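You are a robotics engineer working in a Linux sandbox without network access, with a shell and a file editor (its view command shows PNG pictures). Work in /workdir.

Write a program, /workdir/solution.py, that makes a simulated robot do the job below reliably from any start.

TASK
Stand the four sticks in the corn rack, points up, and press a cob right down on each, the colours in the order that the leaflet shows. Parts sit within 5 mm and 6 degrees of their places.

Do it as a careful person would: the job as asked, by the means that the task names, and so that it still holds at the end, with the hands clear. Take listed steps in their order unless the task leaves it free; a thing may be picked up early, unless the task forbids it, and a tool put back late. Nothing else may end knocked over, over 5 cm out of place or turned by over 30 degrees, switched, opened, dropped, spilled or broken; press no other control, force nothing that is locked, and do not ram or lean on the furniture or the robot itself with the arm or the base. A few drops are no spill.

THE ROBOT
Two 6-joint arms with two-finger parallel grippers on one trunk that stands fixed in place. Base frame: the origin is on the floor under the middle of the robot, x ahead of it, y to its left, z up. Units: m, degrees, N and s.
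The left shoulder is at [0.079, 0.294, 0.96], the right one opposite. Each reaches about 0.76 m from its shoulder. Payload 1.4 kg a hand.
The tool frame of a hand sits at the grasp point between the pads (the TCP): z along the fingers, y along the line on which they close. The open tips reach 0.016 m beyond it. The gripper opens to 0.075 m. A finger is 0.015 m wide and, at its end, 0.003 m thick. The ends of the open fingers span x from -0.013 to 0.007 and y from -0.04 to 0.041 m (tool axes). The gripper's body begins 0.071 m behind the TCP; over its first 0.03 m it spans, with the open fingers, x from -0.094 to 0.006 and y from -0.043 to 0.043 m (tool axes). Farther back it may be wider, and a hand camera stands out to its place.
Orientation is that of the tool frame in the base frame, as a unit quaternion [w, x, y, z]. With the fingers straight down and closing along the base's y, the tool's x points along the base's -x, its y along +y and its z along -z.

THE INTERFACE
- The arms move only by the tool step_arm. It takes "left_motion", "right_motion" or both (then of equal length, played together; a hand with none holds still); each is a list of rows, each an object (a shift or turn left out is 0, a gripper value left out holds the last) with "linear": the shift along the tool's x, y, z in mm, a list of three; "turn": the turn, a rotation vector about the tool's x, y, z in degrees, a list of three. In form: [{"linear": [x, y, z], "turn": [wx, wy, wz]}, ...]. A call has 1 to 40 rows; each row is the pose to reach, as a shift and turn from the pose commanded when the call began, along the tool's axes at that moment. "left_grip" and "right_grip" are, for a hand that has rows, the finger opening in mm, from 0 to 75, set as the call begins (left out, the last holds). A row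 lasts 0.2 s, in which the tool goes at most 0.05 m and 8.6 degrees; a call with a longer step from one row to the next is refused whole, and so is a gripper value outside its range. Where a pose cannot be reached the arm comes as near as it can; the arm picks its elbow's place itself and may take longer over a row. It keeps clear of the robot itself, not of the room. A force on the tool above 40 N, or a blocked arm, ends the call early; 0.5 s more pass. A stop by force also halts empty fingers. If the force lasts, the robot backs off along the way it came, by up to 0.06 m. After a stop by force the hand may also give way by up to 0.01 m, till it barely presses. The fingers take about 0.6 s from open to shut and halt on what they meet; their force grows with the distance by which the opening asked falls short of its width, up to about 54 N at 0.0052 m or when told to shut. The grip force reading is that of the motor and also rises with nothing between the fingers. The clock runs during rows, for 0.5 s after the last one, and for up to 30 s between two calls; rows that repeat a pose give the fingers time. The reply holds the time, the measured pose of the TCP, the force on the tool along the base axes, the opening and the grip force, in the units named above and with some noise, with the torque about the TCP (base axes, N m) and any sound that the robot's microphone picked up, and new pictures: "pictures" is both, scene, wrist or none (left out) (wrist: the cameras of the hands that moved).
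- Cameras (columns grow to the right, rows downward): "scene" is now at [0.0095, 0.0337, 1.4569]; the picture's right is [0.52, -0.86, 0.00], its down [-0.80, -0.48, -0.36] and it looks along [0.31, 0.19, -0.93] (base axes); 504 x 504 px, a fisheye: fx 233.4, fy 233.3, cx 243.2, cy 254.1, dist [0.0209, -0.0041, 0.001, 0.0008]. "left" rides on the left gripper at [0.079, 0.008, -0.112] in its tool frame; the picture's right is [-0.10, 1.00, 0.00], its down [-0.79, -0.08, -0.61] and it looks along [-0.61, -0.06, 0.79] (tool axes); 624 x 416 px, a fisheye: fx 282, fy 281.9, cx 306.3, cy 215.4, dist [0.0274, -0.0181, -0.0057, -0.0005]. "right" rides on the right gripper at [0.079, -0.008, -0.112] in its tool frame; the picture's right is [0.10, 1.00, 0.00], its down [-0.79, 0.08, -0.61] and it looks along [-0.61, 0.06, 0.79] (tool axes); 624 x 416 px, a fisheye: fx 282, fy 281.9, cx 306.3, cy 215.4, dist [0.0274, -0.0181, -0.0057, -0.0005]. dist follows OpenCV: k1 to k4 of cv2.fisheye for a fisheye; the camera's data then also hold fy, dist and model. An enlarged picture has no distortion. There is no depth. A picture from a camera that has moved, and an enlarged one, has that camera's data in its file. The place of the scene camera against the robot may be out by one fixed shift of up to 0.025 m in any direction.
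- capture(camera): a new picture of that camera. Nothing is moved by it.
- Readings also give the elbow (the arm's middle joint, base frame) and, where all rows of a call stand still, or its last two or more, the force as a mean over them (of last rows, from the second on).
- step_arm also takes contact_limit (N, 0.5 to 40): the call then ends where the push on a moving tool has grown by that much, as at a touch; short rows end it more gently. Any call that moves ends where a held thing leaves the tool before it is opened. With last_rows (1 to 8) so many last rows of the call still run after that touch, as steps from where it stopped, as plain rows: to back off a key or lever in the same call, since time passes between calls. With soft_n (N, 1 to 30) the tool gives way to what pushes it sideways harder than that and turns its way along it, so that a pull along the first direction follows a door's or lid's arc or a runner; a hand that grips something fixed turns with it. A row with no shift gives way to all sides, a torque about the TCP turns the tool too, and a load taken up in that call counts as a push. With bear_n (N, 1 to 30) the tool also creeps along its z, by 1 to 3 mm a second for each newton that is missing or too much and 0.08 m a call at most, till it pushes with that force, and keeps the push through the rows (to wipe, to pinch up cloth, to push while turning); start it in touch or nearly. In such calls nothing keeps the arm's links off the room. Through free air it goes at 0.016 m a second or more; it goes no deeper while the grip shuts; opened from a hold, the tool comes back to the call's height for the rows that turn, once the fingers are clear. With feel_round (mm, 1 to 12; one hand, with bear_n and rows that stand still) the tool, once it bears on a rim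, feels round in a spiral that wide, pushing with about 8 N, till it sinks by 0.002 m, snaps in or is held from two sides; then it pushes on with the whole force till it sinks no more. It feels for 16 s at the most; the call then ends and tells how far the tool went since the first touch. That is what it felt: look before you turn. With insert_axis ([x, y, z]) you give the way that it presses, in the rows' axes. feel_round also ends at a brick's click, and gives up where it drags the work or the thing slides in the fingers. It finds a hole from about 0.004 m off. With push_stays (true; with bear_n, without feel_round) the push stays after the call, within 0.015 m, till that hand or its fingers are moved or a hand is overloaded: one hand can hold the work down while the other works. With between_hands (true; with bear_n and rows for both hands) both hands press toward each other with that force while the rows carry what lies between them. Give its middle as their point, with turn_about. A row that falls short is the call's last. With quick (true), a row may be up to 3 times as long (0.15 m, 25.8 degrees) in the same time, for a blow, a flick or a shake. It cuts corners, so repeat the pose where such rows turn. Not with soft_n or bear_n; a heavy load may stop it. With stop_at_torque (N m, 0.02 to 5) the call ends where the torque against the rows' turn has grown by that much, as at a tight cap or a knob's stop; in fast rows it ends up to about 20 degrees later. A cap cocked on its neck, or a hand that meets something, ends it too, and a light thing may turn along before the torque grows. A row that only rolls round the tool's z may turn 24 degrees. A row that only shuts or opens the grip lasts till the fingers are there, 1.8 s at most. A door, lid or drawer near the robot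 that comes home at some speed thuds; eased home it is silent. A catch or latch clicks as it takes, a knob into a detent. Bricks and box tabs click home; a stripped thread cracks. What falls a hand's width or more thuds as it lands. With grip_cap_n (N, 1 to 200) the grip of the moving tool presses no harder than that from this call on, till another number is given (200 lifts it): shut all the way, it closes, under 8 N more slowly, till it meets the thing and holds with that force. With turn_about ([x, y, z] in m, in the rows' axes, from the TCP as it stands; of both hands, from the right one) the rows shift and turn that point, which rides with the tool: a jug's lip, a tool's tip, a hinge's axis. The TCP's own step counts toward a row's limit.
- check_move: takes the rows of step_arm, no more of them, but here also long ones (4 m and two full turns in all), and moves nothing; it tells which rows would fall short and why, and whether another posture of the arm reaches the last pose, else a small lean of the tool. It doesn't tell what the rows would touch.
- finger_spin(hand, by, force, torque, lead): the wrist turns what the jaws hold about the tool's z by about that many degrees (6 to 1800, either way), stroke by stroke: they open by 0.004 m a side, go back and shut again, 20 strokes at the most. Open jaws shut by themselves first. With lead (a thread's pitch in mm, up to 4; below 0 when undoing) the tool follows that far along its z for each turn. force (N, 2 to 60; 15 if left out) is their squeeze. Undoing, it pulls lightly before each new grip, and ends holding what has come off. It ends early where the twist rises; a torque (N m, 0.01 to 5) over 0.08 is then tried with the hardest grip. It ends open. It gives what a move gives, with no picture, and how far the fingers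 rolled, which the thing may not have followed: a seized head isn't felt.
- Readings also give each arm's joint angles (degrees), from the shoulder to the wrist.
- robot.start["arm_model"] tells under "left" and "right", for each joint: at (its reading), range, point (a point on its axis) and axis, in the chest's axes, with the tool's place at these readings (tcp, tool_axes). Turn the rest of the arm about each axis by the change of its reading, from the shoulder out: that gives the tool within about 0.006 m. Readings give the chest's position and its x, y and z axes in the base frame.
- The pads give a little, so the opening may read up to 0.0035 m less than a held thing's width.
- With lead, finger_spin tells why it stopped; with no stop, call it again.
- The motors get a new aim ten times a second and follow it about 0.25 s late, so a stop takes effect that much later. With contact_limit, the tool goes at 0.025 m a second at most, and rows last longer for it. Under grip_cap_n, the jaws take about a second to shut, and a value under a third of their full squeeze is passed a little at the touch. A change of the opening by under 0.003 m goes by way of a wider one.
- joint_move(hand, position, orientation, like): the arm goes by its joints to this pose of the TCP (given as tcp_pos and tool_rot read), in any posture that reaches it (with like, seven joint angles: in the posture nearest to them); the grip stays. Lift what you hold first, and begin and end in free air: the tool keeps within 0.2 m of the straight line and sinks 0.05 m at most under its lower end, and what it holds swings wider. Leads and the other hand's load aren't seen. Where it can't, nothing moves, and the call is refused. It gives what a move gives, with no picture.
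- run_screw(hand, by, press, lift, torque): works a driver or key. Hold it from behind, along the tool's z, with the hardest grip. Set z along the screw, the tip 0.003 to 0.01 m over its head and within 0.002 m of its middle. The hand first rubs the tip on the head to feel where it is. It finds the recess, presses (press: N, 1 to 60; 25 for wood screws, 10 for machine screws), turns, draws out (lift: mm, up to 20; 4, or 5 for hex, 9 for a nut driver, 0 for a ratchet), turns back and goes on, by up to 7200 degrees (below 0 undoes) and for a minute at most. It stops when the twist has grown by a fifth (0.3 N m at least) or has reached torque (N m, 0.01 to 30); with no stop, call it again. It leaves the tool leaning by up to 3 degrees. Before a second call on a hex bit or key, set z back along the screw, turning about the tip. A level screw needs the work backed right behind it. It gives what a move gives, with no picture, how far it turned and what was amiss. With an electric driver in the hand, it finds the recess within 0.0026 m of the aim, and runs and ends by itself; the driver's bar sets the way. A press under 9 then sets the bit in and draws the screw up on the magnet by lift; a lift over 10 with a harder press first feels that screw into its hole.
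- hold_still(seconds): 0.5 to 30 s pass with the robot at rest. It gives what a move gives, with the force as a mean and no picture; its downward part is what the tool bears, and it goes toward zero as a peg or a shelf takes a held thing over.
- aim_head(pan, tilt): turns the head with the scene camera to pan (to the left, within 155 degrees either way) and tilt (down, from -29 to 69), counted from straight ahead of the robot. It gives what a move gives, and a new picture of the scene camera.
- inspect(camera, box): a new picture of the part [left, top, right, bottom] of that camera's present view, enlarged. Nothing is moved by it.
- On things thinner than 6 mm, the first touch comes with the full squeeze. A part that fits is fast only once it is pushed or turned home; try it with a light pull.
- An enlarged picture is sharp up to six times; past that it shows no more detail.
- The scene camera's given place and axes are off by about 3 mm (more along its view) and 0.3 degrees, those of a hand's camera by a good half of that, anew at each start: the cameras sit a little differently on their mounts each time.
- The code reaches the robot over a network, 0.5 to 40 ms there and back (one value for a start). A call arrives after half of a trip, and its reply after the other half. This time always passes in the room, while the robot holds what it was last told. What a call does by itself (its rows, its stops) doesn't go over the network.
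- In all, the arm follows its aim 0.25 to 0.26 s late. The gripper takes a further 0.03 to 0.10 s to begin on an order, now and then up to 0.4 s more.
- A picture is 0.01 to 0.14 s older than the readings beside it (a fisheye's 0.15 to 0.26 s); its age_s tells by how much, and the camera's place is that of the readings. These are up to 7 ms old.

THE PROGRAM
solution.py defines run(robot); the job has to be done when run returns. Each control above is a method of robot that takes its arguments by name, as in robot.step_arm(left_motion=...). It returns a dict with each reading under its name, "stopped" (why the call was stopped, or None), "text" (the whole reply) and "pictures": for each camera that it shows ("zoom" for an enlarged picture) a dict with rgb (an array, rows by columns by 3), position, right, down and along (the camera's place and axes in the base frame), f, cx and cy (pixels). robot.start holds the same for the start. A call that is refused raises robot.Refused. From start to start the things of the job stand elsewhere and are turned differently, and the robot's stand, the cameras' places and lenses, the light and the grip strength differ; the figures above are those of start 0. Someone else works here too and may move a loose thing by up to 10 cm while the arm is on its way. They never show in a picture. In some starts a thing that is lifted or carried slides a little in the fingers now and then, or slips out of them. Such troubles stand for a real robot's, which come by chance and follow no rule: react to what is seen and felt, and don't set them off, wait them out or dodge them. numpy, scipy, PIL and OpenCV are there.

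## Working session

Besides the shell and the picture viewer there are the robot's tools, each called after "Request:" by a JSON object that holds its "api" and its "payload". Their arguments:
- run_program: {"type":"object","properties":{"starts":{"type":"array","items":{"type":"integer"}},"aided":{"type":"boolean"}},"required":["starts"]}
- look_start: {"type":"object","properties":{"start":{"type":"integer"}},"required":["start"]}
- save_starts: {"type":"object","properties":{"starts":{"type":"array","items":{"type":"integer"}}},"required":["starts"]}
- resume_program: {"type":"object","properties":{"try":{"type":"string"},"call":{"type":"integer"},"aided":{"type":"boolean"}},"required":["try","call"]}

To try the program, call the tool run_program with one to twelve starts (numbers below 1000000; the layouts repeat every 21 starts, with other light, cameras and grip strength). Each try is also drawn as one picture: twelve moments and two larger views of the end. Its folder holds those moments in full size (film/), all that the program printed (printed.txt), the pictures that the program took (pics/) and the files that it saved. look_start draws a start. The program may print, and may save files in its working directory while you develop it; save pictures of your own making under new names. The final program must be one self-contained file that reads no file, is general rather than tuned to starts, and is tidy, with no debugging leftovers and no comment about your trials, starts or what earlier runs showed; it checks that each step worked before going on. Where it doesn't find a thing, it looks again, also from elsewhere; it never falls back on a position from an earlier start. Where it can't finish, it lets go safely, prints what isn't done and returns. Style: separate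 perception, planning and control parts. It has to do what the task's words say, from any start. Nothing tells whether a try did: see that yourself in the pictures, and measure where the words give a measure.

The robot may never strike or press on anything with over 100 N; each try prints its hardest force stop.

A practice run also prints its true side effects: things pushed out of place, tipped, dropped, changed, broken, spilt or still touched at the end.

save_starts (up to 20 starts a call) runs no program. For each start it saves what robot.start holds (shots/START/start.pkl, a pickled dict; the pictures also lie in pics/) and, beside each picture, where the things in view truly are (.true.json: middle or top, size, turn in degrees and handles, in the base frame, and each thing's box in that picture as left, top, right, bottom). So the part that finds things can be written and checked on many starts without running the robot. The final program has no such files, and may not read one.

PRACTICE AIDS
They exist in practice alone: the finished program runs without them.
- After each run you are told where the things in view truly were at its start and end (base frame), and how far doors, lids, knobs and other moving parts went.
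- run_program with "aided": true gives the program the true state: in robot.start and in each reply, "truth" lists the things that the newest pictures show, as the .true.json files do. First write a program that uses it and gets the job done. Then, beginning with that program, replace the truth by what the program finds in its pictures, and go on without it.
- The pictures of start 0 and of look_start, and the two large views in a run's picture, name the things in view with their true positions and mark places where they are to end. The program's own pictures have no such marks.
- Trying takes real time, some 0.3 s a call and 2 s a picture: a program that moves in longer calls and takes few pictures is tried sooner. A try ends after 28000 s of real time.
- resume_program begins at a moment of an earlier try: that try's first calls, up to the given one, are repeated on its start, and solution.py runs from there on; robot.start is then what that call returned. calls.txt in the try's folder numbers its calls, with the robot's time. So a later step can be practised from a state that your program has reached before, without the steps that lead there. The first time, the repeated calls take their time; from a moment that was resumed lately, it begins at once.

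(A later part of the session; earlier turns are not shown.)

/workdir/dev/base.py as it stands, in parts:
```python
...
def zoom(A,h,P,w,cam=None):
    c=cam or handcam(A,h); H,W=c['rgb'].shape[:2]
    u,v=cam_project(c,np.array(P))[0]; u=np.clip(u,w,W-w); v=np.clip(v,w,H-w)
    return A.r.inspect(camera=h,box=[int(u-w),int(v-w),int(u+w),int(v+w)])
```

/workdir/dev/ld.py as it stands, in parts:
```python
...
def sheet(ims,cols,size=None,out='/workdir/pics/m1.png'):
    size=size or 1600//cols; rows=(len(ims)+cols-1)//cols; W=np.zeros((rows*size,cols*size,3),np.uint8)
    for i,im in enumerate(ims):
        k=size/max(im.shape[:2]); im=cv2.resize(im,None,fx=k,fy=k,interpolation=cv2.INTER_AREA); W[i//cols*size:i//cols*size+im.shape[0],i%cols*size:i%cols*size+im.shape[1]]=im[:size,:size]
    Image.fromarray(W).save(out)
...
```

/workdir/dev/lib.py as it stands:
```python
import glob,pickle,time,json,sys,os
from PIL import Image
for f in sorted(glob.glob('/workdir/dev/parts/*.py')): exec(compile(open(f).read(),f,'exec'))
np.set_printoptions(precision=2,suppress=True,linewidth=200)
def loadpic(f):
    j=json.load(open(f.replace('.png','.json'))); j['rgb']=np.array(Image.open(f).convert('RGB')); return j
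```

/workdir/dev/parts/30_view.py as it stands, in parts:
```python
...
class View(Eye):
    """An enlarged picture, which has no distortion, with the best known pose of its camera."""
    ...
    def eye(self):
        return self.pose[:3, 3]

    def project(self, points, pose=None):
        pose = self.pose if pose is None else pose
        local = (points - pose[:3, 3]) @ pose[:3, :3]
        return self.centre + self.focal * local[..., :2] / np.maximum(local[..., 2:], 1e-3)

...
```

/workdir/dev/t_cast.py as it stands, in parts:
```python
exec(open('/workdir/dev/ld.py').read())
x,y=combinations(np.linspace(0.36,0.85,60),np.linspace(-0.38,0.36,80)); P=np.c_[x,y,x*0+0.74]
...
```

Request:
{"api": "run_program", "payload": {"starts": [133,130,134,137,139,140,141,142,143,144,145,146], "aided": true}}

```text
start 133: the program ran to its end; ended at 795 s after 625 calls; force stops 0; side effects: none; picture: runs/038_start133/film.png
truly, at the start (base frame, m): corn rack middle [0.582, 0.124, 0.762], turned -84.0 degrees; corn stick middle [0.408, -0.084, 0.759], turned -72.0 degrees; corn stick middle [0.419, -0.116, 0.759], turned -72.0 degrees; corn stick middle [0.429, -0.149, 0.759], turned -72.0 degrees; corn stick middle [0.439, -0.181, 0.759], turned -72.0 degrees; yellow corn cob middle [0.396, 0.182, 0.765], turned -89.0 degrees; purple corn cob middle [0.394, 0.336, 0.765], turned -89.0 degrees; white corn cob middle [0.397, 0.105, 0.765], turned -89.0 degrees; red corn cob middle [0.395, 0.259, 0.765], turned -89.0 degrees; cob tray middle [0.395, 0.221, 0.747], turned -89.0 degrees; stick rest middle [0.421, -0.133, 0.748], turned -72.0 degrees
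truly, at the end (base frame, m): corn rack middle [0.582, 0.124, 0.762], turned -84.0 degrees; corn stick middle [0.57, 0.229, 0.812], turned -40.0 degrees; corn stick middle [0.578, 0.16, 0.812], turned -73.0 degrees; corn stick middle [0.585, 0.09, 0.812], turned -83.0 degrees; corn stick middle [0.558, -0.009, 0.788], turned 1.0 degrees; yellow corn cob middle [0.396, 0.182, 0.765], turned -89.0 degrees; purple corn cob middle [0.394, 0.336, 0.765], turned -89.0 degrees; white corn cob middle [0.397, 0.105, 0.765], turned -89.0 degrees; red corn cob middle [0.395, 0.259, 0.765], turned -89.0 degrees; stick rest middle [0.421, -0.133, 0.748], turned -72.0 degrees; cob tray middle [0.395, 0.221, 0.747], turned -89.0 degrees
stick 4: the stick has slipped out of the left hand
stick 4: the stick is out of reach
stick 4: the stick is out of reach
stick 4: the stick is out of reach
stick 4: the stick is out of reach
stick 4: the stick is out of reach
stick 4: the stick is out of reach
stick 4: the stick is out of reach
stick 4: the stick is out of reach
stick 4: the stick is out of reach
stick 4: the stick is out of reach
stick 4: the stick is out of reach
not done: stick 4
not done: cob 1
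not done: cob 2
not done: cob 3
not done: cob 4

start 130: the program ran to its end; ended at 1273 s after 1061 calls; force stops 0; side effects: none; picture: runs/038_start130/film.png
truly, at the start (base frame, m): corn rack middle [0.699, 0.167, 0.762], turned -90.0 degrees; corn stick middle [0.56, -0.087, 0.759], turned -106.0 degrees; corn stick middle [0.551, -0.12, 0.759], turned -106.0 degrees; corn stick middle [0.541, -0.153, 0.759], turned -106.0 degrees; corn stick middle [0.532, -0.185, 0.759], turned -106.0 degrees; yellow corn cob middle [0.515, 0.175, 0.765], turned -88.0 degrees; purple corn cob middle [0.51, 0.329, 0.765], turned -88.0 degrees; white corn cob middle [0.518, 0.098, 0.765], turned -88.0 degrees; red corn cob middle [0.513, 0.252, 0.765], turned -88.0 degrees; cob tray middle [0.514, 0.213, 0.747], turned -88.0 degrees; stick rest middle [0.543, -0.136, 0.748], turned -106.0 degrees
truly, at the end (base frame, m): corn rack middle [0.699, 0.167, 0.762], turned -90.0 degrees; corn stick middle [0.698, 0.274, 0.812], turned -37.0 degrees; corn stick middle [0.7, 0.204, 0.812], turned 0.0 degrees; corn stick middle [0.7, 0.131, 0.812], turned -53.0 degrees; corn stick middle [0.7, 0.061, 0.812], turned -73.0 degrees; yellow corn cob middle [0.694, 0.278, 0.912], turned -94.0 degrees; purple corn cob middle [0.703, 0.208, 0.912], turned -61.0 degrees; white corn cob middle [0.704, 0.128, 0.912], turned -93.0 degrees; red corn cob middle [0.703, 0.057, 0.912], turned -85.0 degrees; stick rest middle [0.544, -0.135, 0.748], turned -106.0 degrees; cob tray middle [0.514, 0.213, 0.747], turned -88.0 degrees
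stick 2: the stick has slipped out of the right hand
stick 2: the stick has slid too far to be passed as planned
stick 4: the stick has slipped out of the right hand
cob 3: the white cob has slipped out of the left hand

start 134: the program ran to its end; ended at 1859 s after 1313 calls; force stops 0; side effects: none; picture: runs/038_start134/film.png
truly, at the start (base frame, m): corn rack middle [0.638, 0.178, 0.762], turned -85.0 degrees; corn stick middle [0.465, -0.06, 0.759], turned -91.0 degrees; corn stick middle [0.464, -0.094, 0.759], turned -91.0 degrees; corn stick middle [0.463, -0.128, 0.759], turned -91.0 degrees; corn stick middle [0.463, -0.162, 0.759], turned -91.0 degrees; yellow corn cob middle [0.446, 0.203, 0.765], turned -91.0 degrees; purple corn cob middle [0.45, 0.357, 0.765], turned -91.0 degrees; white corn cob middle [0.445, 0.126, 0.765], turned -91.0 degrees; red corn cob middle [0.448, 0.28, 0.765], turned -91.0 degrees; cob tray middle [0.447, 0.242, 0.747], turned -91.0 degrees; stick rest middle [0.461, -0.111, 0.748], turned -91.0 degrees
truly, at the end (base frame, m): corn rack middle [0.638, 0.178, 0.762], turned -85.0 degrees; corn stick middle [0.518, 0.292, 0.753], turned -152.0 degrees; corn stick middle [0.628, 0.282, 0.812], turned -31.0 degrees; corn stick middle [0.634, 0.213, 0.812], turned -7.0 degrees; corn stick middle [0.641, 0.143, 0.812], turned -53.0 degrees; yellow corn cob middle [0.446, 0.203, 0.765], turned -91.0 degrees; purple corn cob middle [0.45, 0.357, 0.765], turned -91.0 degrees; white corn cob middle [0.445, 0.126, 0.765], turned -91.0 degrees; red corn cob middle [0.448, 0.28, 0.765], turned -91.0 degrees; stick rest middle [0.467, -0.118, 0.748], turned -91.0 degrees; cob tray middle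 [0.447, 0.242, 0.747], turned -91.0 degrees
stick 1: the stick has slipped out of the left hand
stick 1: the stick has slipped out of the left hand
stick 4: the stick is not where it was
stick 4: the stick is not where it was
stick 4: the stick is not where it was
stick 4: the stick is not where it was
stick 4: the stick is not where it was
stick 4: the stick is not where it was
stick 4: the stick is not where it was
stick 4: the stick is not where it was
stick 4: the stick is not where it was
stick 4: the stick is not where it was
stick 4: the stick is not where it was
stick 4: something keeps the left hand from the stick
not done: stick 4
not done: cob 1
not done: cob 2
not done: cob 3
not done: cob 4

start 137: the program ran to its end; ended at 1609 s after 1108 calls; force stops 0; side effects: none; picture: runs/038_start137/film.png
truly, at the start (base frame, m): corn rack middle [0.6, 0.13, 0.762], turned -90.0 degrees; corn stick middle [0.463, -0.05, 0.759], turned -93.0 degrees; corn stick middle [0.461, -0.083, 0.759], turned -93.0 degrees; corn stick middle [0.459, -0.117, 0.759], turned -93.0 degrees; corn stick middle [0.457, -0.151, 0.759], turned -93.0 degrees; yellow corn cob middle [0.412, 0.192, 0.765], turned -96.0 degrees; purple corn cob middle [0.428, 0.345, 0.765], turned -96.0 degrees; white corn cob middle [0.404, 0.115, 0.765], turned -96.0 degrees; red corn cob middle [0.42, 0.268, 0.765], turned -96.0 degrees; cob tray middle [0.416, 0.23, 0.747], turned -96.0 degrees; stick rest middle [0.457, -0.1, 0.748], turned -93.0 degrees
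truly, at the end (base frame, m): corn rack middle [0.6, 0.13, 0.762], turned -90.0 degrees; corn stick middle [0.6, 0.235, 0.812], turned -43.0 degrees; corn stick middle [0.599, 0.165, 0.812], turned -53.0 degrees; corn stick middle [0.6, 0.095, 0.812], turned 1.0 degrees; corn stick middle [0.68, 0.053, 0.743], turned -2.0 degrees; yellow corn cob middle [0.412, 0.192, 0.765], turned -96.0 degrees; purple corn cob middle [0.428, 0.345, 0.765], turned -96.0 degrees; white corn cob middle [0.404, 0.115, 0.765], turned -96.0 degrees; red corn cob middle [0.42, 0.268, 0.765], turned -96.0 degrees; cob tray middle [0.416, 0.23, 0.747], turned -96.0 degrees; stick rest middle [0.457, -0.1, 0.748], turned -93.0 degrees
stick 4: the stick has slipped out of the left hand
stick 4: the stick is not where it was
stick 4: the stick is not where it was
stick 4: the stick is not where it was
stick 4: the stick is not where it was
stick 4: the stick is not where it was
stick 4: the stick is not where it was
stick 4: the stick is not where it was
stick 4: the stick is not where it was
stick 4: the stick is not where it was
stick 4: the stick is not where it was
stick 4: the stick is not where it was
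not done: stick 4
not done: cob 1
not done: cob 2
not done: cob 3
not done: cob 4

start 139: the program ran to its end; ended at 1273 s after 1063 calls; force stops 0; side effects: none; picture: runs/038_start139/film.png
truly, at the start (base frame, m): corn rack middle [0.7, 0.13, 0.762], turned -90.0 degrees; corn stick middle [0.537, -0.104, 0.759], turned -69.0 degrees; corn stick middle [0.549, -0.136, 0.759], turned -69.0 degrees; corn stick middle [0.561, -0.168, 0.759], turned -69.0 degrees; corn stick middle [0.573, -0.199, 0.759], turned -69.0 degrees; yellow corn cob middle [0.516, 0.167, 0.765], turned -94.0 degrees; purple corn cob middle [0.527, 0.32, 0.765], turned -94.0 degrees; white corn cob middle [0.511, 0.09, 0.765], turned -94.0 degrees; red corn cob middle [0.522, 0.243, 0.765], turned -94.0 degrees; cob tray middle [0.519, 0.205, 0.747], turned -94.0 degrees; stick rest middle [0.552, -0.153, 0.748], turned -69.0 degrees
truly, at the end (base frame, m): corn rack middle [0.7, 0.13, 0.762], turned -90.0 degrees; corn stick middle [0.699, 0.097, 0.812], turned 136.0 degrees; corn stick middle [0.699, 0.237, 0.812], turned -40.0 degrees; corn stick middle [0.699, 0.167, 0.812], turned -66.0 degrees; corn stick middle [0.702, 0.025, 0.812], turned -122.0 degrees; yellow corn cob middle [0.695, 0.241, 0.912], turned -106.0 degrees; purple corn cob middle [0.699, 0.17, 0.912], turned -86.0 degrees; white corn cob middle [0.696, 0.1, 0.912], turned -46.0 degrees; red corn cob middle [0.705, 0.025, 0.912], turned -84.0 degrees; stick rest middle [0.552, -0.153, 0.748], turned -69.0 degrees; cob tray middle [0.519, 0.205, 0.747], turned -94.0 degrees
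stick 1: the stick has slipped out of the left hand
stick 3: the stick has slipped out of the left hand
stick 3: something keeps the left hand from the stick
stick 4: the stick has slipped out of the right hand

start 140: the program ran to its end; ended at 1126 s after 930 calls; force stops 0; side effects: none; picture: runs/038_start140/film.png
truly, at the start (base frame, m): corn rack middle [0.591, 0.176, 0.762], turned -90.0 degrees; corn stick middle [0.463, -0.019, 0.759], turned -79.0 degrees; corn stick middle [0.47, -0.052, 0.759], turned -79.0 degrees; corn stick middle [0.476, -0.085, 0.759], turned -79.0 degrees; corn stick middle [0.482, -0.119, 0.759], turned -79.0 degrees; yellow corn cob middle [0.404, 0.178, 0.765], turned -89.0 degrees; purple corn cob middle [0.401, 0.332, 0.765], turned -89.0 degrees; white corn cob middle [0.406, 0.101, 0.765], turned -89.0 degrees; red corn cob middle [0.403, 0.255, 0.765], turned -89.0 degrees; cob tray middle [0.404, 0.216, 0.747], turned -89.0 degrees; stick rest middle [0.47, -0.069, 0.748], turned -79.0 degrees
truly, at the end (base frame, m): corn rack middle [0.591, 0.176, 0.762], turned -90.0 degrees; corn stick middle [0.592, 0.283, 0.812], turned 0.0 degrees; corn stick middle [0.592, 0.212, 0.812], turned 5.0 degrees; corn stick middle [0.59, 0.143, 0.812], turned -176.0 degrees; corn stick middle [0.593, 0.072, 0.812], turned -62.0 degrees; yellow corn cob middle [0.595, 0.287, 0.912], turned -93.0 degrees; purple corn cob middle [0.595, 0.216, 0.912], turned -126.0 degrees; white corn cob middle [0.587, 0.146, 0.912], turned -65.0 degrees; red corn cob middle [0.597, 0.074, 0.912], turned -82.0 degrees; cob tray middle [0.404, 0.216, 0.747], turned -89.0 degrees; stick rest middle [0.469,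 -0.069, 0.748], turned -79.0 degrees
stick 2: the stick has slipped out of the right hand
stick 3: the stick has slipped out of the right hand
stick 3: the stick has slipped out of the right hand
cob 2: the purple cob has slipped out of the left hand

start 141: the program ran to its end; ended at 946 s after 821 calls; force stops 0; side effects: none; picture: runs/038_start141/film.png
truly, at the start (base frame, m): corn rack middle [0.599, 0.12, 0.762], turned -90.0 degrees; corn stick middle [0.52, -0.068, 0.759], turned -90.0 degrees; corn stick middle [0.52, -0.102, 0.759], turned -90.0 degrees; corn stick middle [0.52, -0.136, 0.759], turned -90.0 degrees; corn stick middle [0.52, -0.17, 0.759], turned -90.0 degrees; yellow corn cob middle [0.408, 0.19, 0.765], turned -96.0 degrees; purple corn cob middle [0.423, 0.343, 0.765], turned -96.0 degrees; white corn cob middle [0.4, 0.113, 0.765], turned -96.0 degrees; red corn cob middle [0.415, 0.266, 0.765], turned -96.0 degrees; cob tray middle [0.411, 0.228, 0.747], turned -96.0 degrees; stick rest middle [0.517, -0.119, 0.748], turned -90.0 degrees
truly, at the end (base frame, m): corn rack middle [0.598, 0.12, 0.762], turned -90.0 degrees; corn stick middle [0.6, 0.227, 0.812], turned -54.0 degrees; corn stick middle [0.6, 0.157, 0.812], turned -56.0 degrees; corn stick middle [0.596, 0.084, 0.812], turned -16.0 degrees; corn stick middle [0.597, 0.017, 0.812], turned -70.0 degrees; yellow corn cob middle [0.604, 0.23, 0.912], turned -98.0 degrees; purple corn cob middle [0.604, 0.16, 0.912], turned -59.0 degrees; white corn cob middle [0.592, 0.081, 0.912], turned -64.0 degrees; red corn cob middle [0.594, 0.02, 0.912], turned -106.0 degrees; cob tray middle [0.411, 0.228, 0.747], turned -96.0 degrees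; stick rest middle [0.519, -0.12, 0.748], turned -90.0 degrees
cob 4: the red cob has slipped out of the left hand

start 142: the program ran to its end; ended at 1022 s after 783 calls; force stops 0; side effects: none; picture: runs/038_start142/film.png
truly, at the start (base frame, m): corn rack middle [0.638, 0.124, 0.762], turned -92.0 degrees; corn stick middle [0.498, -0.029, 0.759], turned -124.0 degrees; corn stick middle [0.479, -0.057, 0.759], turned -124.0 degrees; corn stick middle [0.46, -0.085, 0.759], turned -124.0 degrees; corn stick middle [0.441, -0.114, 0.759], turned -124.0 degrees; yellow corn cob middle [0.464, 0.185, 0.765], turned -90.0 degrees; purple corn cob middle [0.463, 0.339, 0.765], turned -90.0 degrees; white corn cob middle [0.465, 0.108, 0.765], turned -90.0 degrees; red corn cob middle [0.464, 0.262, 0.765], turned -90.0 degrees; cob tray middle [0.464, 0.223, 0.747], turned -90.0 degrees; stick rest middle [0.467, -0.07, 0.748], turned -124.0 degrees
truly, at the end (base frame, m): corn rack middle [0.638, 0.124, 0.762], turned -92.0 degrees; corn stick middle [0.556, 0.346, 0.758], turned -126.0 degrees; corn stick middle [0.641, 0.229, 0.812], turned 180.0 degrees; corn stick middle [0.495, 0.05, 0.743], turned -85.0 degrees; corn stick middle [0.441, -0.114, 0.759], turned -124.0 degrees; yellow corn cob middle [0.466, 0.186, 0.766], turned -89.0 degrees; purple corn cob middle [0.464, 0.34, 0.766], turned -89.0 degrees; white corn cob middle [0.468, 0.109, 0.766], turned -89.0 degrees; red corn cob middle [0.465, 0.263, 0.766], turned -89.0 degrees; cob tray middle [0.466, 0.224, 0.747], turned -89.0 degrees; stick rest middle [0.467, -0.07, 0.748], turned -124.0 degrees
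stick 1: the left arm was stopped (let go on purpose)
stick 1: the stick has slipped out of the left hand
stick 2: the stick has slipped out of the left hand
stick 2: something keeps the right hand from the stick
stick 2: something keeps the right hand from the stick
stick 2: something keeps the right hand from the stick
stick 2: something keeps the right hand from the stick
stick 2: something keeps the right hand from the stick
stick 2: something keeps the right hand from the stick
stick 2: something keeps the right hand from the stick
stick 2: something keeps the left hand from the stick
stick 2: something keeps the left hand from the stick
stick 2: something keeps the left hand from the stick
stick 2: something keeps the right hand from the stick
not done: stick 2
not done: stick 3
not done: stick 4
not done: cob 1
not done: cob 2
not done: cob 3
not done: cob 4

start 143: the program ran to its end; ended at 1050 s after 803 calls; force stops 0; side effects: none; picture: runs/038_start143/film.png
truly, at the start (base frame, m): corn rack middle [0.7, 0.03, 0.762], turned -90.0 degrees; corn stick middle [0.548, -0.166, 0.759], turned -91.0 degrees; corn stick middle [0.547, -0.199, 0.759], turned -91.0 degrees; corn stick middle [0.546, -0.233, 0.759], turned -91.0 degrees; corn stick middle [0.546, -0.267, 0.759], turned -91.0 degrees; yellow corn cob middle [0.518, 0.083, 0.765], turned -86.0 degrees; purple corn cob middle [0.508, 0.236, 0.765], turned -86.0 degrees; white corn cob middle [0.523, 0.006, 0.765], turned -86.0 degrees; red corn cob middle [0.513, 0.159, 0.765], turned -86.0 degrees; cob tray middle [0.515, 0.121, 0.747], turned -86.0 degrees; stick rest middle [0.544, -0.216, 0.748], turned -91.0 degrees
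truly, at the end (base frame, m): corn rack middle [0.7, 0.03, 0.762], turned -90.0 degrees; corn stick middle [0.617, 0.072, 0.775], turned -64.0 degrees; corn stick middle [0.7, 0.065, 0.812], turned -178.0 degrees; corn stick middle [0.7, 0.135, 0.812], turned -16.0 degrees; corn stick middle [0.7, -0.005, 0.812], turned -22.0 degrees; yellow corn cob middle [0.518, 0.083, 0.765], turned -86.0 degrees; purple corn cob middle [0.508, 0.236, 0.765], turned -86.0 degrees; white corn cob middle [0.523, 0.006, 0.765], turned -86.0 degrees; red corn cob middle [0.513, 0.159, 0.765], turned -86.0 degrees; stick rest middle [0.541, -0.215, 0.748], turned -90.0 degrees
stick 1: the stick has slipped out of the left hand
stick 1: the stick has slipped out of the right hand
stick 2: the stick has slipped out of the right hand
stick 4: the stick is not where it was
stick 4: the stick is not where it was
stick 4: the right hand missed the stick
stick 4: the right hand missed the stick
stick 4: the stick is out of reach
stick 4: the stick is out of reach
stick 4: the stick is not where it was
stick 4: the stick is out of reach
stick 4: the stick is out of reach
stick 4: the stick is not where it was
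stick 4: the stick is out of reach
stick 4: the stick is out of reach
not done: stick 4
not done: cob 1
not done: cob 2
not done: cob 3
not done: cob 4

start 144: the program ran to its end; ended at 1091 s after 810 calls; force stops 0; side effects: none; picture: runs/038_start144/film.png
truly, at the start (base frame, m): corn rack middle [0.746, 0.072, 0.762], turned -88.0 degrees; corn stick middle [0.506, -0.07, 0.759], turned -54.0 degrees; corn stick middle [0.525, -0.098, 0.759], turned -54.0 degrees; corn stick middle [0.545, -0.125, 0.759], turned -54.0 degrees; corn stick middle [0.565, -0.153, 0.759], turned -54.0 degrees; yellow corn cob middle [0.561, 0.126, 0.765], turned -92.0 degrees; purple corn cob middle [0.566, 0.28, 0.765], turned -92.0 degrees; white corn cob middle [0.558, 0.049, 0.765], turned -92.0 degrees; red corn cob middle [0.563, 0.203, 0.765], turned -92.0 degrees; stick rest middle [0.533, -0.113, 0.748], turned -54.0 degrees; cob tray middle [0.562, 0.164, 0.747], turned -92.0 degrees
truly, at the end (base frame, m): corn rack middle [0.746, 0.072, 0.762], turned -88.0 degrees; corn stick middle [0.742, 0.177, 0.812], turned 29.0 degrees; corn stick middle [0.679, 0.049, 0.743], turned 173.0 degrees; corn stick middle [0.745, 0.107, 0.812], turned -14.0 degrees; corn stick middle [0.747, 0.037, 0.812], turned -53.0 degrees; yellow corn cob middle [0.561, 0.126, 0.765], turned -92.0 degrees; purple corn cob middle [0.566, 0.28, 0.765], turned -92.0 degrees; white corn cob middle [0.558, 0.049, 0.765], turned -92.0 degrees; red corn cob middle [0.563, 0.203, 0.765], turned -92.0 degrees; stick rest middle [0.533, -0.113, 0.748], turned -54.0 degrees
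stick 1: the stick has slipped out of the right hand
stick 2: the stick has slipped out of the left hand
stick 3: the stick has slipped out of the right hand
stick 4: the stick is out of reach
stick 4: the stick is out of reach
stick 4: the stick is out of reach
stick 4: the stick is out of reach
stick 4: the stick is out of reach
stick 4: the stick is out of reach
stick 4: the stick is out of reach
stick 4: the stick is out of reach
stick 4: the stick is out of reach
stick 4: the stick is out of reach
stick 4: the stick is out of reach
stick 4: the stick is out of reach
not done: stick 4
not done: cob 1
not done: cob 2
not done: cob 3
not done: cob 4

start 145: the program ran to its end; ended at 1229 s after 1141 calls; force stops 0; side effects: none; picture: runs/038_start145/film.png
truly, at the start (base frame, m): corn rack middle [0.7, 0.03, 0.762], turned -90.0 degrees; corn stick middle [0.536, -0.136, 0.759], turned -108.0 degrees; corn stick middle [0.526, -0.168, 0.759], turned -108.0 degrees; corn stick middle [0.515, -0.201, 0.759], turned -108.0 degrees; corn stick middle [0.505, -0.233, 0.759], turned -108.0 degrees; yellow corn cob middle [0.523, 0.088, 0.765], turned -90.0 degrees; purple corn cob middle [0.523, 0.242, 0.765], turned -90.0 degrees; white corn cob middle [0.522, 0.011, 0.765], turned -90.0 degrees; red corn cob middle [0.523, 0.165, 0.765], turned -90.0 degrees; cob tray middle [0.523, 0.126, 0.747], turned -90.0 degrees; stick rest middle [0.518, -0.184, 0.748], turned -108.0 degrees
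truly, at the end (base frame, m): corn rack middle [0.7, 0.03, 0.762], turned -90.0 degrees; corn stick middle [0.702, 0.136, 0.812], turned -54.0 degrees; corn stick middle [0.699, 0.063, 0.812], turned -3.0 degrees; corn stick middle [0.701, -0.006, 0.812], turned -18.0 degrees; corn stick middle [0.701, -0.076, 0.812], turned -55.0 degrees; yellow corn cob middle [0.706, 0.139, 0.912], turned -80.0 degrees; purple corn cob middle [0.698, 0.059, 0.912], turned 70.0 degrees; white corn cob middle [0.81, -0.046, 0.762], turned -178.0 degrees; red corn cob middle [0.523, 0.164, 0.765], turned -90.0 degrees; stick rest middle [0.518, -0.183, 0.748], turned -108.0 degrees
cob 2: the purple cob has slipped out of the left hand
cob 3: the white cob has slipped out of the left hand
cob 3: the white cob has slipped out of the right hand
cob 3: the white cob is out of reach
cob 3: the white cob is out of reach
cob 3: the white cob is out of reach
cob 3: the white cob is out of reach
cob 3: the white cob is out of reach
cob 3: the white cob is out of reach
cob 3: the white cob is out of reach
cob 3: the white cob is out of reach
cob 3: the white cob is out of reach
cob 3: the white cob is out of reach
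not done: cob 3
not done: cob 4

start 146: the program ran to its end; ended at 2250 s after 1496 calls; force stops 0; side effects: none; picture: runs/038_start146/film.png
truly, at the start (base frame, m): corn rack middle [0.747, 0.092, 0.762], turned -92.0 degrees; corn stick middle [0.554, -0.063, 0.759], turned -110.0 degrees; corn stick middle [0.543, -0.095, 0.759], turned -110.0 degrees; corn stick middle [0.531, -0.127, 0.759], turned -110.0 degrees; corn stick middle [0.52, -0.159, 0.759], turned -110.0 degrees; yellow corn cob middle [0.555, 0.14, 0.765], turned -96.0 degrees; purple corn cob middle [0.571, 0.293, 0.765], turned -96.0 degrees; white corn cob middle [0.547, 0.063, 0.765], turned -96.0 degrees; red corn cob middle [0.563, 0.216, 0.765], turned -96.0 degrees; stick rest middle [0.534, -0.11, 0.748], turned -110.0 degrees; cob tray middle [0.559, 0.178, 0.747], turned -96.0 degrees
truly, at the end (base frame, m): corn rack middle [0.747, 0.092, 0.762], turned -92.0 degrees; corn stick middle [0.75, 0.197, 0.812], turned -13.0 degrees; corn stick middle [0.748, 0.127, 0.812], turned 164.0 degrees; corn stick middle [0.844, 0.038, 0.768], turned -120.0 degrees; corn stick middle [0.746, 0.057, 0.812], turned -12.0 degrees; yellow corn cob middle [0.479, 0.125, 0.766], turned -100.0 degrees; purple corn cob middle [0.508, 0.275, 0.766], turned -100.0 degrees; white corn cob middle [0.47, 0.047, 0.766], turned -99.0 degrees; red corn cob middle [0.495, 0.199, 0.766], turned -100.0 degrees; stick rest middle [0.544, -0.126, 0.748], turned -105.0 degrees; cob tray middle [0.488, 0.16, 0.747], turned -99.0 degrees
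stick 2: the stick has slipped out of the right hand
stick 2: the stick has slipped out of the right hand
stick 2: something keeps the right hand from the stick
stick 3: the stick has slipped out of the left hand
stick 4: the stick is not where it was
stick 4: the stick is not where it was
stick 4: the stick is not where it was
stick 4: the stick is not where it was
stick 4: the stick is not where it was
stick 4: the stick is not where it was
stick 4: the stick is not where it was
stick 4: the stick is not where it was
stick 4: the stick is not where it was
stick 4: the stick is not where it was
stick 4: the stick is not where it was
stick 4: the stick is not where it was
not done: stick 4
not done: cob 1
not done: cob 2
not done: cob 3
not done: cob 4
```

```bash
cd /workdir/dev; cat > t_s.py <<'EOF'
exec(open('/workdir/dev/ld.py').read())
ims=[]
for r,P in (('133',(0.558,-0.009,0.788)),('134',(0.518,0.292,0.753)),('137',(0.68,0.053,0.743)),('142',(0.52,0.2,0.75)),('143',(0.617,0.072,0.775)),('144',(0.679,0.049,0.743)),('145',(0.81,-0.046,0.762)),('146',(0.844,0.038,0.768))):
    fs=sorted(glob.glob('/workdir/runs/038_start%s/pics/*zoom.png'%r),key=lambda f:int(os.path.basename(f).split('_')[0]))[::-1]
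    for f in fs:
        p=loadpic(f); v=View('scene',p,None)
        if v.eye[2]<1.35: continue
        px=v.project(np.array(P)); n=p['rgb'].shape[0]
        if np.all(px>0.22*n) and np.all(px<0.78*n):
            im=p['rgb'].copy(); cv2.circle(im,tuple(px.astype(int)),int(0.08*v.focal/0.9),(255,0,255),1); cv2.putText(im,r,(5,35),0,1.2,(0,255,255),2); ims.append(im); break
sheet(ims,4,400)
EOF
python3 t_s.py; grep -h "INJECTED" ../runs/038*/log.txt | wc -l; grep -h "survey ->" ../runs/038*/log.txt | sed 's/.*sides//; s/array//g' | cut -c1-150
```

```text
29
```

View /workdir/pics/m1.png

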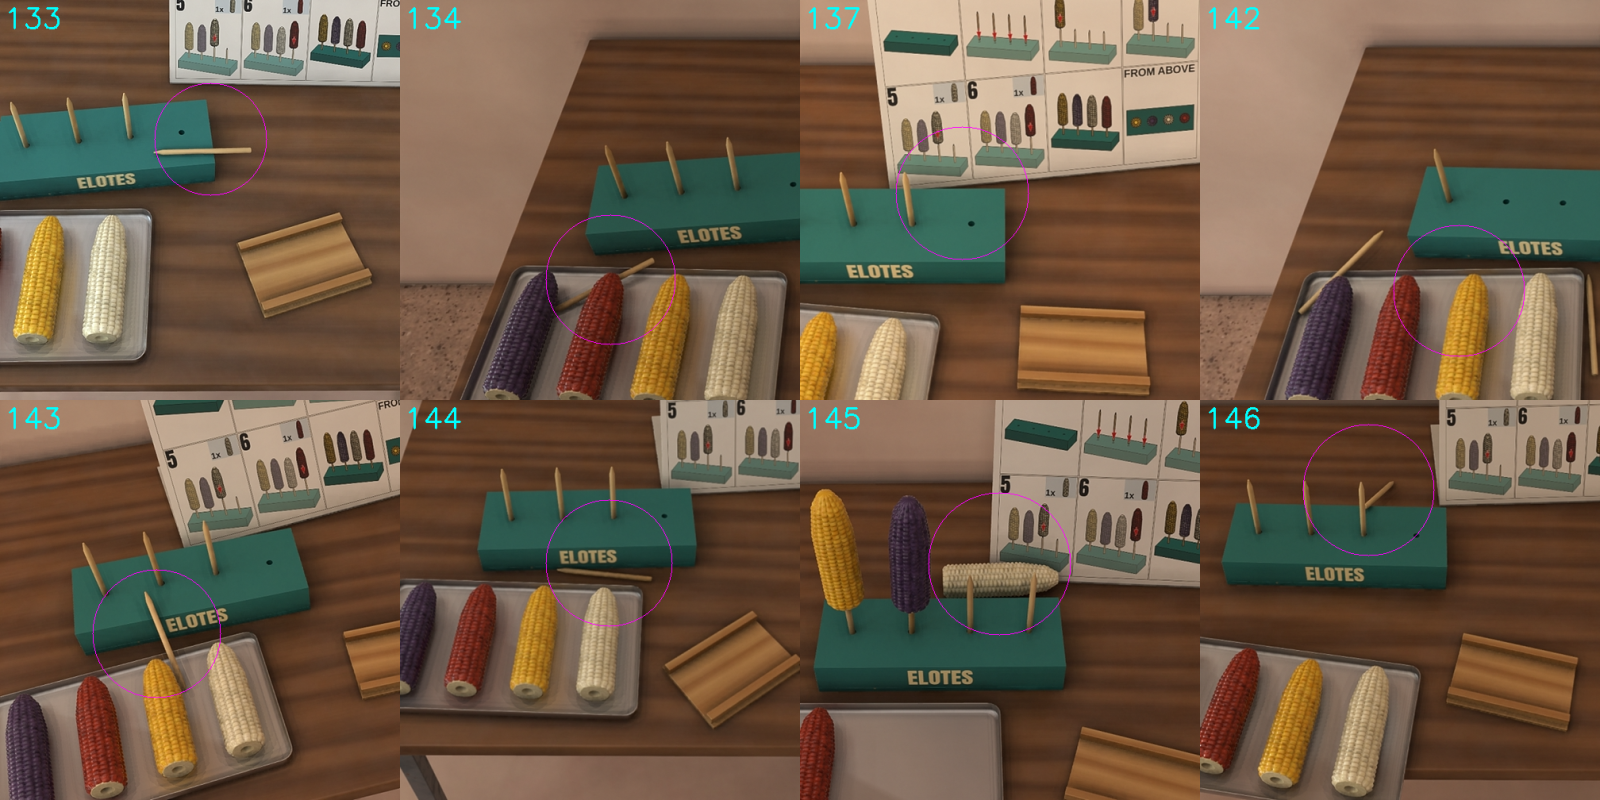

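```bash
cd /workdir/dev; grep -h "survey . ->" ../runs/038*/log.txt | sed 's/.*sides//; s/array//g' | cut -c1-130; grep -h "INJECTED" ../runs/038*/log.txt | cut -c1-100 | grep cob; grep -v "fit0\|fit1\|take_stock\|recover\|search_table\|supply\|pick_up" ../runs/038_start142/log.txt | tail -75 | head -48 | cut -c1-150
```

```text
 (-0.42, ([1.1, 1. , 1. ]), ([0.9, 0.8, 0.8]), ([1.1, 1.1, 1.1])) sights s+2 l+3 l+7 l+10 l+14 l+16 l+22 l+25 r+26 r+38 r+56 r+74 
 (-0.415, ([0.9, 0.8, 0.7]), ([0.8, 0.8, 0.7]), ([1.1, 1. , 1. ])) sights s+0 l+3 l+5 l+5 l+10 l+13 l+16 l+18 r+22 r+23 r+27 r+49 
 (-0.42, ([1.1, 1.1, 1.1]), ([1.2, 1.2, 1.2]), ([1.4, 1.4, 1.4])) sights s+1 l+5 l+9 l+10 l+21 l+25 l+31 l+34 r+54 r+85 r+95 r+105
 (-0.415, ([0.8, 0.8, 0.9]), ([0.8, 0.8, 0.8]), ([0.8, 0.8, 0.8])) sights s+1 l+3 l+4 l+9 l+11 l+17 l+23 l+25 r+28 r+31 r+35 r+41 
 (-0.42, ([0.9, 0.9, 0.9]), ([0.9, 0.9, 0.9]), ([1.5, 1.5, 1.6])) sights s+1 l+3 l+6 l+12 l+15 l+19 l+21 l+28 r+29 r+35 r+37 r+56 
 (-0.42, ([0.7, 0.7, 0.7]), ([0.7, 0.8, 0.8]), ([0.8, 0.8, 0.8])) sights s+2 l+7 l+14 l+15 l+18 l+21 l+23 r+37 r+86 r+116 r+129 r+
 (-0.42, ([0.8, 0.8, 0.8]), ([1.1, 1. , 0.9]), ([0.8, 0.8, 0.7])) sights s+1 l+3 l+4 l+6 l+8 l+10 l+11 l+14 r+19 r+44 r+48 r+75 r+
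 (-0.425, ([0.9, 0.9, 0.9]), ([1.2, 1.1, 1.1]), ([1.1, 1.1, 1.2])) sights s+1 l+3 l+9 l+18 l+22 l+24 l+35 l+38 r+39 r+41 r+45 r+47
 (-0.525, ([0.9, 0.9, 0.9]), ([0.8, 0.8, 0.7]), ([0.9, 0.9, 0.9])) sights s+2 l+3 l+3 l+9 l+12 l+14 l+17 l+18 r+19 r+24 r+32 r+51 
 (-0.475, ([1., 1., 1.]), ([0.9, 0.9, 0.8]), ([1., 1., 1.])) sights s+1 l+8 l+10 l+19 l+22 l+29 l+32 l+41 r+47 r+53 r+64 r+71 r+79
 (-0.52, ([1.1, 1.1, 1.1]), ([0.9, 0.9, 0.9]), ([1.1, 1.1, 1.1])) sights s+3 l+4 l+10 l+14 l+18 l+23 l+36 l+40 r+45 r+55 r+59 r+60
 (-0.475, ([1.1, 1.1, 1.1]), ([0.9, 1. , 1. ]), ([1.1, 1.1, 1.1])) sights s+1 l+2 l+3 l+10 l+11 l+17 l+21 l+29 r+31 r+39 r+58 r+79
888 1062s INJECTED drop of white cob at [654.   77.8 914.3] axis [ 0.8 -0.1  0.6]
700 829s INJECTED drop of purple cob at [495.4 231.1 866.3] axis [ 0.9 -0.3  0.4]
724 841s INJECTED drop of red cob at [449.2 -61.6 979.1] axis [ 0.4 -0.5  0.7]
757 867s INJECTED drop of purple cob at [589.4 187.8 925.2] axis [ 0.9 -0.   0.5]
867 997s INJECTED drop of white cob at [669.6 -58.3 966.9] axis [ 0.5 -0.1  0.9]
954 1095s INJECTED drop of white cob at [702.9 -10.7 983.4] axis [ 0.2 -0.1  1. ]
369 466s PRINT stick 2: the stick has slipped out of the left hand
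386 473s   find wood -> [[488, 51, 754], [442, -113, 752]]
386 473s   plan_pick ('right', array([-6.4,  0. , 44.2]), 'lean -24', 'open 26')
393 501s   look_again stick right -> 10.7 at [489.1  52.1 744.7] rise -1
400 510s   approach right [-0.2 -2.2 -1.4] [-1.1 -1.1 -1. ]
404 512s   reach right . -> [-2.8 -3.5 -8.5] F [-5.9 -3.8  5.2]
404 512s PRINT stick 2: something keeps the right hand from the stick
426 523s   find wood -> [[488, 51, 754], [442, -113, 752], [552, 348, 752]]
426 523s   plan_pick ('right', array([-5.7,  0. , 42.9]), 'lean -36', 'open 26')
433 554s   look_again stick right -> 8.1 at [487.5  51.1 748.8] rise 2
438 563s   approach right [-0.1 -0.   2.5]
442 566s   reach right . -> [-2.  -5.6 -6.1] F [-5.2 -3.4  4.5]
442 566s PRINT stick 2: something keeps the right hand from the stick
461 575s   find wood -> [[488, 51, 755], [441, -113, 753]]
461 575s   plan_pick ('right', array([-6.4,  0. , 53.2]), 'lean -24', 'open 26')
468 605s   look_again stick right -> 13.4 at [489.7  52.2 744.5] rise -1
477 617s   approach right [-0.1 -1.2  1.3] [-1.3 -1.3 -0.4] [ 1.3  2.  -0.2]
481 620s   reach right . -> [-2.5 -4.1 -8.7] F [-6.3 -4.4  5.5]
481 620s PRINT stick 2: something keeps the right hand from the stick
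500 629s   find wood -> [[488, 51, 755], [442, -113, 752], [552, 349, 752]]
500 629s   plan_pick ('right', array([-6.4,  0. , 53.2]), 'lean -24', 'open 26')
507 658s   look_again stick right -> 12.2 at [489.6  52.  744.8] rise -1
514 668s   approach right [-0.5 -1.3  3.5] [ 0.4 -0.1 -2.2]
518 671s   reach right . -> [-2.8 -3.5 -8.1] F [-6.  -4.8  5.9]
518 671s PRINT stick 2: something keeps the right hand from the stick
536 679s   find wood -> [[488, 51, 755], [442, -113, 752], [552, 349, 752]]
536 679s   plan_pick ('right', array([-5.7,  0. , 42.9]), 'lean -36', 'open 26')
543 707s   look_again stick right -> 8.2 at [487.5  51.3 748.8] rise 2
548 715s   approach right [ 0.8 -0.7  2.8]
552 717s   reach right . -> [-3.4 -7.  -6.1] F [-4.5 -3.1  3.5]
552 717s PRINT stick 2: something keeps the right hand from the stick
570 726s   find wood -> [[488, 51, 756], [442, -113, 752], [552, 349, 753]]
570 726s   plan_pick ('right', array([-5.7,  0. , 42.9]), 'lean -36', 'open 26')
577 754s   look_again stick right -> 8.0 at [487.4  51.3 748.7] rise 2
582 762s   approach right [-1.2  0.5  1.4]
586 765s   reach right . -> [-4.2 -5.5 -6.1] F [-3.5 -1.8  3.3]
586 765s PRINT stick 2: something keeps the right hand from the stick
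607 774s   find wood -> [[488, 51, 755], [442, -113, 752], [552, 349, 753]]
607 774s   plan_pick ('right', array([-5.7,  0. , 42.9]), 'lean -36', 'open 26')
614 801s   look_again stick right -> 8.0 at [487.5  51.2 749. ] rise 2
619 809s   approach right [-0.2 -0.5  1.1]
623 812s   reach right . -> [-2.1 -5.6 -5.8] F [-4.8 -2.7  4.1]
623 812s PRINT stick 2: something keeps the right hand from the stick
641 820s   find wood -> [[488, 51, 755], [442, -113, 752], [552, 349, 753]]
641 820s   plan_pick ('left', array([-6.7,  0. , 62.8]), 'lean -18', 'open 26')
648 847s   look_again stick left -> 13.1 at [490.2  50.1 745. ] rise -1
655 856s   approach left [-2.4 -1.8 -1.7] [-0.2 -0.2 -1.2]
659 859s   reach left . -> [  2.3   2.4 -17.7] F [-7.4  2.9  8.8]
```

```bash
cd /workdir/dev; for r in 137 134; do echo $r; grep "find wood\|find \|PRINT" ../runs/038_start$r/log.txt | tail -28 | grep -v PRINT | cut -c1-130; done; grep -n "find \|look_again\|INJECT\|PRINT\|reach" ../runs/038_start146/log.txt | head -36 | cut -c1-140
```

```text
137
472 517s   find wood -> [[497, -98, 751]]
504 582s   find wood -> [[497, -98, 751]]
535 641s   find wood -> [[403, -91, 756]]
557 683s   find wood -> [[403, -91, 756]]
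592 753s   find wood -> [[497, -90, 752]]
665 884s   find wood -> [[495, -89, 756]]
753 1024s   find wood -> [[405, -92, 753]]
841 1166s   find wood -> [[405, -92, 753]]
929 1315s   find wood -> [[496, -104, 755]]
1017 1468s   find wood -> [[405, -92, 753]]
1095 1589s   find wood -> [[496, -105, 756]]
134
484 542s   find wood -> [[408, -116, 756]]
512 600s   find wood -> [[408, -116, 756]]
540 653s   find wood -> [[504, -121, 750]]
636 797s   find wood -> [[495, -122, 750]]
727 929s   find wood -> [[403, -111, 757]]
824 1087s   find wood -> [[500, -118, 756]]
915 1224s   find wood -> [[408, -117, 755]]
1012 1392s   find wood -> [[500, -119, 755]]
1106 1538s   find wood -> [[496, -121, 749]]
1194 1670s   find wood -> [[408, -116, 754]]
1288 1827s   find wood -> [[408, -116, 754]]
1:1 0s   CHECK: every row is in reach
2:2 0s   CHECK: every row is in reach
9:95 88s   find wood -> [[557, -68, 753], [548, -101, 750], [533, -132, 753], [524, -165, 749]]
13:101 126s   look_again stick right -> 5.0 at [553.1 -66.9 754.3] rise 0
16:110 138s   reach right . -> [2.3 0.3 0.3] F [-5.8 -2.2  0.5]
22:136 164s   reach left . -> [ 0.6  0.2 -0.5] F [-4.1  1.2  0.9]
42:205 242s   find wood -> [[547, -101, 750], [535, -133, 750], [521, -165, 753]]
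46:211 248s   look_again stick right -> 7.4 at [541.3 -98.7 753.2] rise 1
49:218 256s   reach right . -> [4.4 3.  1.5] F [-4.5 -1.7  0. ]
53:226 264s INJECTED drop of stick at [575.9 -19.8 838.5] axis [0.8 0.2 0.5]
55:231 268s PRINT stick 2: the stick has slipped out of the right hand
61:248 275s   find wood -> [[584, -4, 750], [535, -133, 751], [523, -165, 750]]
69:255 312s   look_again stick right -> 26.7 at [603.5   2.6 740.7] rise -8
77:261 320s   look_again stick right -> 11.2 at [605.9  -0.8 743. ] rise -14
80:270 332s   reach right . -> [ 1.1  1.5 -1.2] F [-6.6 -5.   1.1]
84:283 348s PRINT stick 2: the stick has slipped out of the right hand
90:300 356s   find wood -> [[522, -43, 750], [535, -145, 752], [525, -177, 752]]
94:307 387s   look_again stick right -> 8.2 at [523.8 -41.6 743.9] rise -3
97:316 396s   reach right . -> [ -4.7  -2.1 -15. ] F [-6.8 -3.3  9.3]
98:316 396s PRINT stick 2: something keeps the right hand from the stick
104:334 404s   find wood -> [[523, -43, 750], [544, -143, 752], [533, -175, 753]]
108:341 437s   look_again stick right -> 6.7 at [521.2 -40.7 745.6] rise -2
111:352 450s   reach right . -> [ 1.2  1.1 -0.2] F [-2.6 -0.9  0.5]
117:377 477s   reach left . -> [1.5 0.5 2.5] F [-4.6  0.7  1.1]
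151:491 604s   find wood -> [[544, -143, 753], [533, -175, 753]]
155:497 615s   look_again stick right -> 5.3 at [ 540.  -141.4  752.6] rise 1
158:506 625s   reach right . -> [ 4.6 -0.  -0.1] F [-3.  -0.6  1.2]
164:531 651s   reach left . -> [ 0.7 -0.3 -0.3] F [-4.8  1.2 -1. ]
168:545 664s INJECTED drop of stick at [746.   52.6 860.5] axis [ 0. -0.  1.]
169:550 670s PRINT stick 3: the stick has slipped out of the left hand
175:570 701s   find wood -> [[534, -175, 751]]
179:577 709s   look_again stick right -> 6.9 at [ 528.6 -173.5  752.8] rise 0
182:584 717s   reach right . -> [ 0.2 -0.3 -0. ] F [-0.9  0.6  1.4]
188:611 748s   reach left . -> [ 0.4 -0.6  1.2] F [-3.6  1.5  1.2]
213:704 853s   find wood -> [[582, -146, 750]]
221:710 875s PRINT stick 4: the stick is not where it was
```

```bash
cd /workdir/dev; ls; wc -l parts/*.py; df -h /workdir | tail -1; cat build.sh
```

```text
base.py
build.sh
c6.py
cal.pkl
cal2.pkl
calfit.py
calfit2.py
calfit3.py
calfit4.py
calfit5.py
casts.pkl
dbg.py
e1.py
e10.py
e2.py
e3.py
e4.py
e5.py
e6.py
e7.py
e8.py
e9.py
ed1.py
exp1.py
exp2.py
exp3.py
exp4.py
feas.py
inject.py
kin0.py
lastpics.py
layouts.py
ld.py
lib.py
mont.py
ov.py
parts
parts_v1
parts_v2
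parts_v3
parts_v4
parts_v5
plot.py
rackfit0.py
rackfit1.py
scn.py
st.py
stack.py
t1.py
t2.py
t_a.py
t_b.py
t_cal.py
t_cast.py
t_far.py
t_fit.py
t_foot.py
t_leaf.py
t_lean.py
t_pick.py
t_plan.py
t_prof.py
t_s.py
t_spot.py
t_tow.py
t_v.py
t_viv.py
tab.py
track.py
x5.py
x6.py
x7.py
x8.py
x9.py
x_common.py
   208 parts/10_geometry.py
   102 parts/20_things.py
   365 parts/30_view.py
   277 parts/40_parts.py
   152 parts/45_table.py
   273 parts/50_room.py
   289 parts/55_grips.py
   282 parts/60_body.py
   319 parts/70_scout.py
   450 parts/80_job.py
  2717 total
/dev/vda        252G   21G   61G  26% /
#!/bin/bash
# build.sh [extra files]: parts + extras -> solution.py
cd /workdir/dev; cat parts/*.py "$@" > ../solution.py; python3 -m py_compile ../solution.py && wc -l ../solution.py
```

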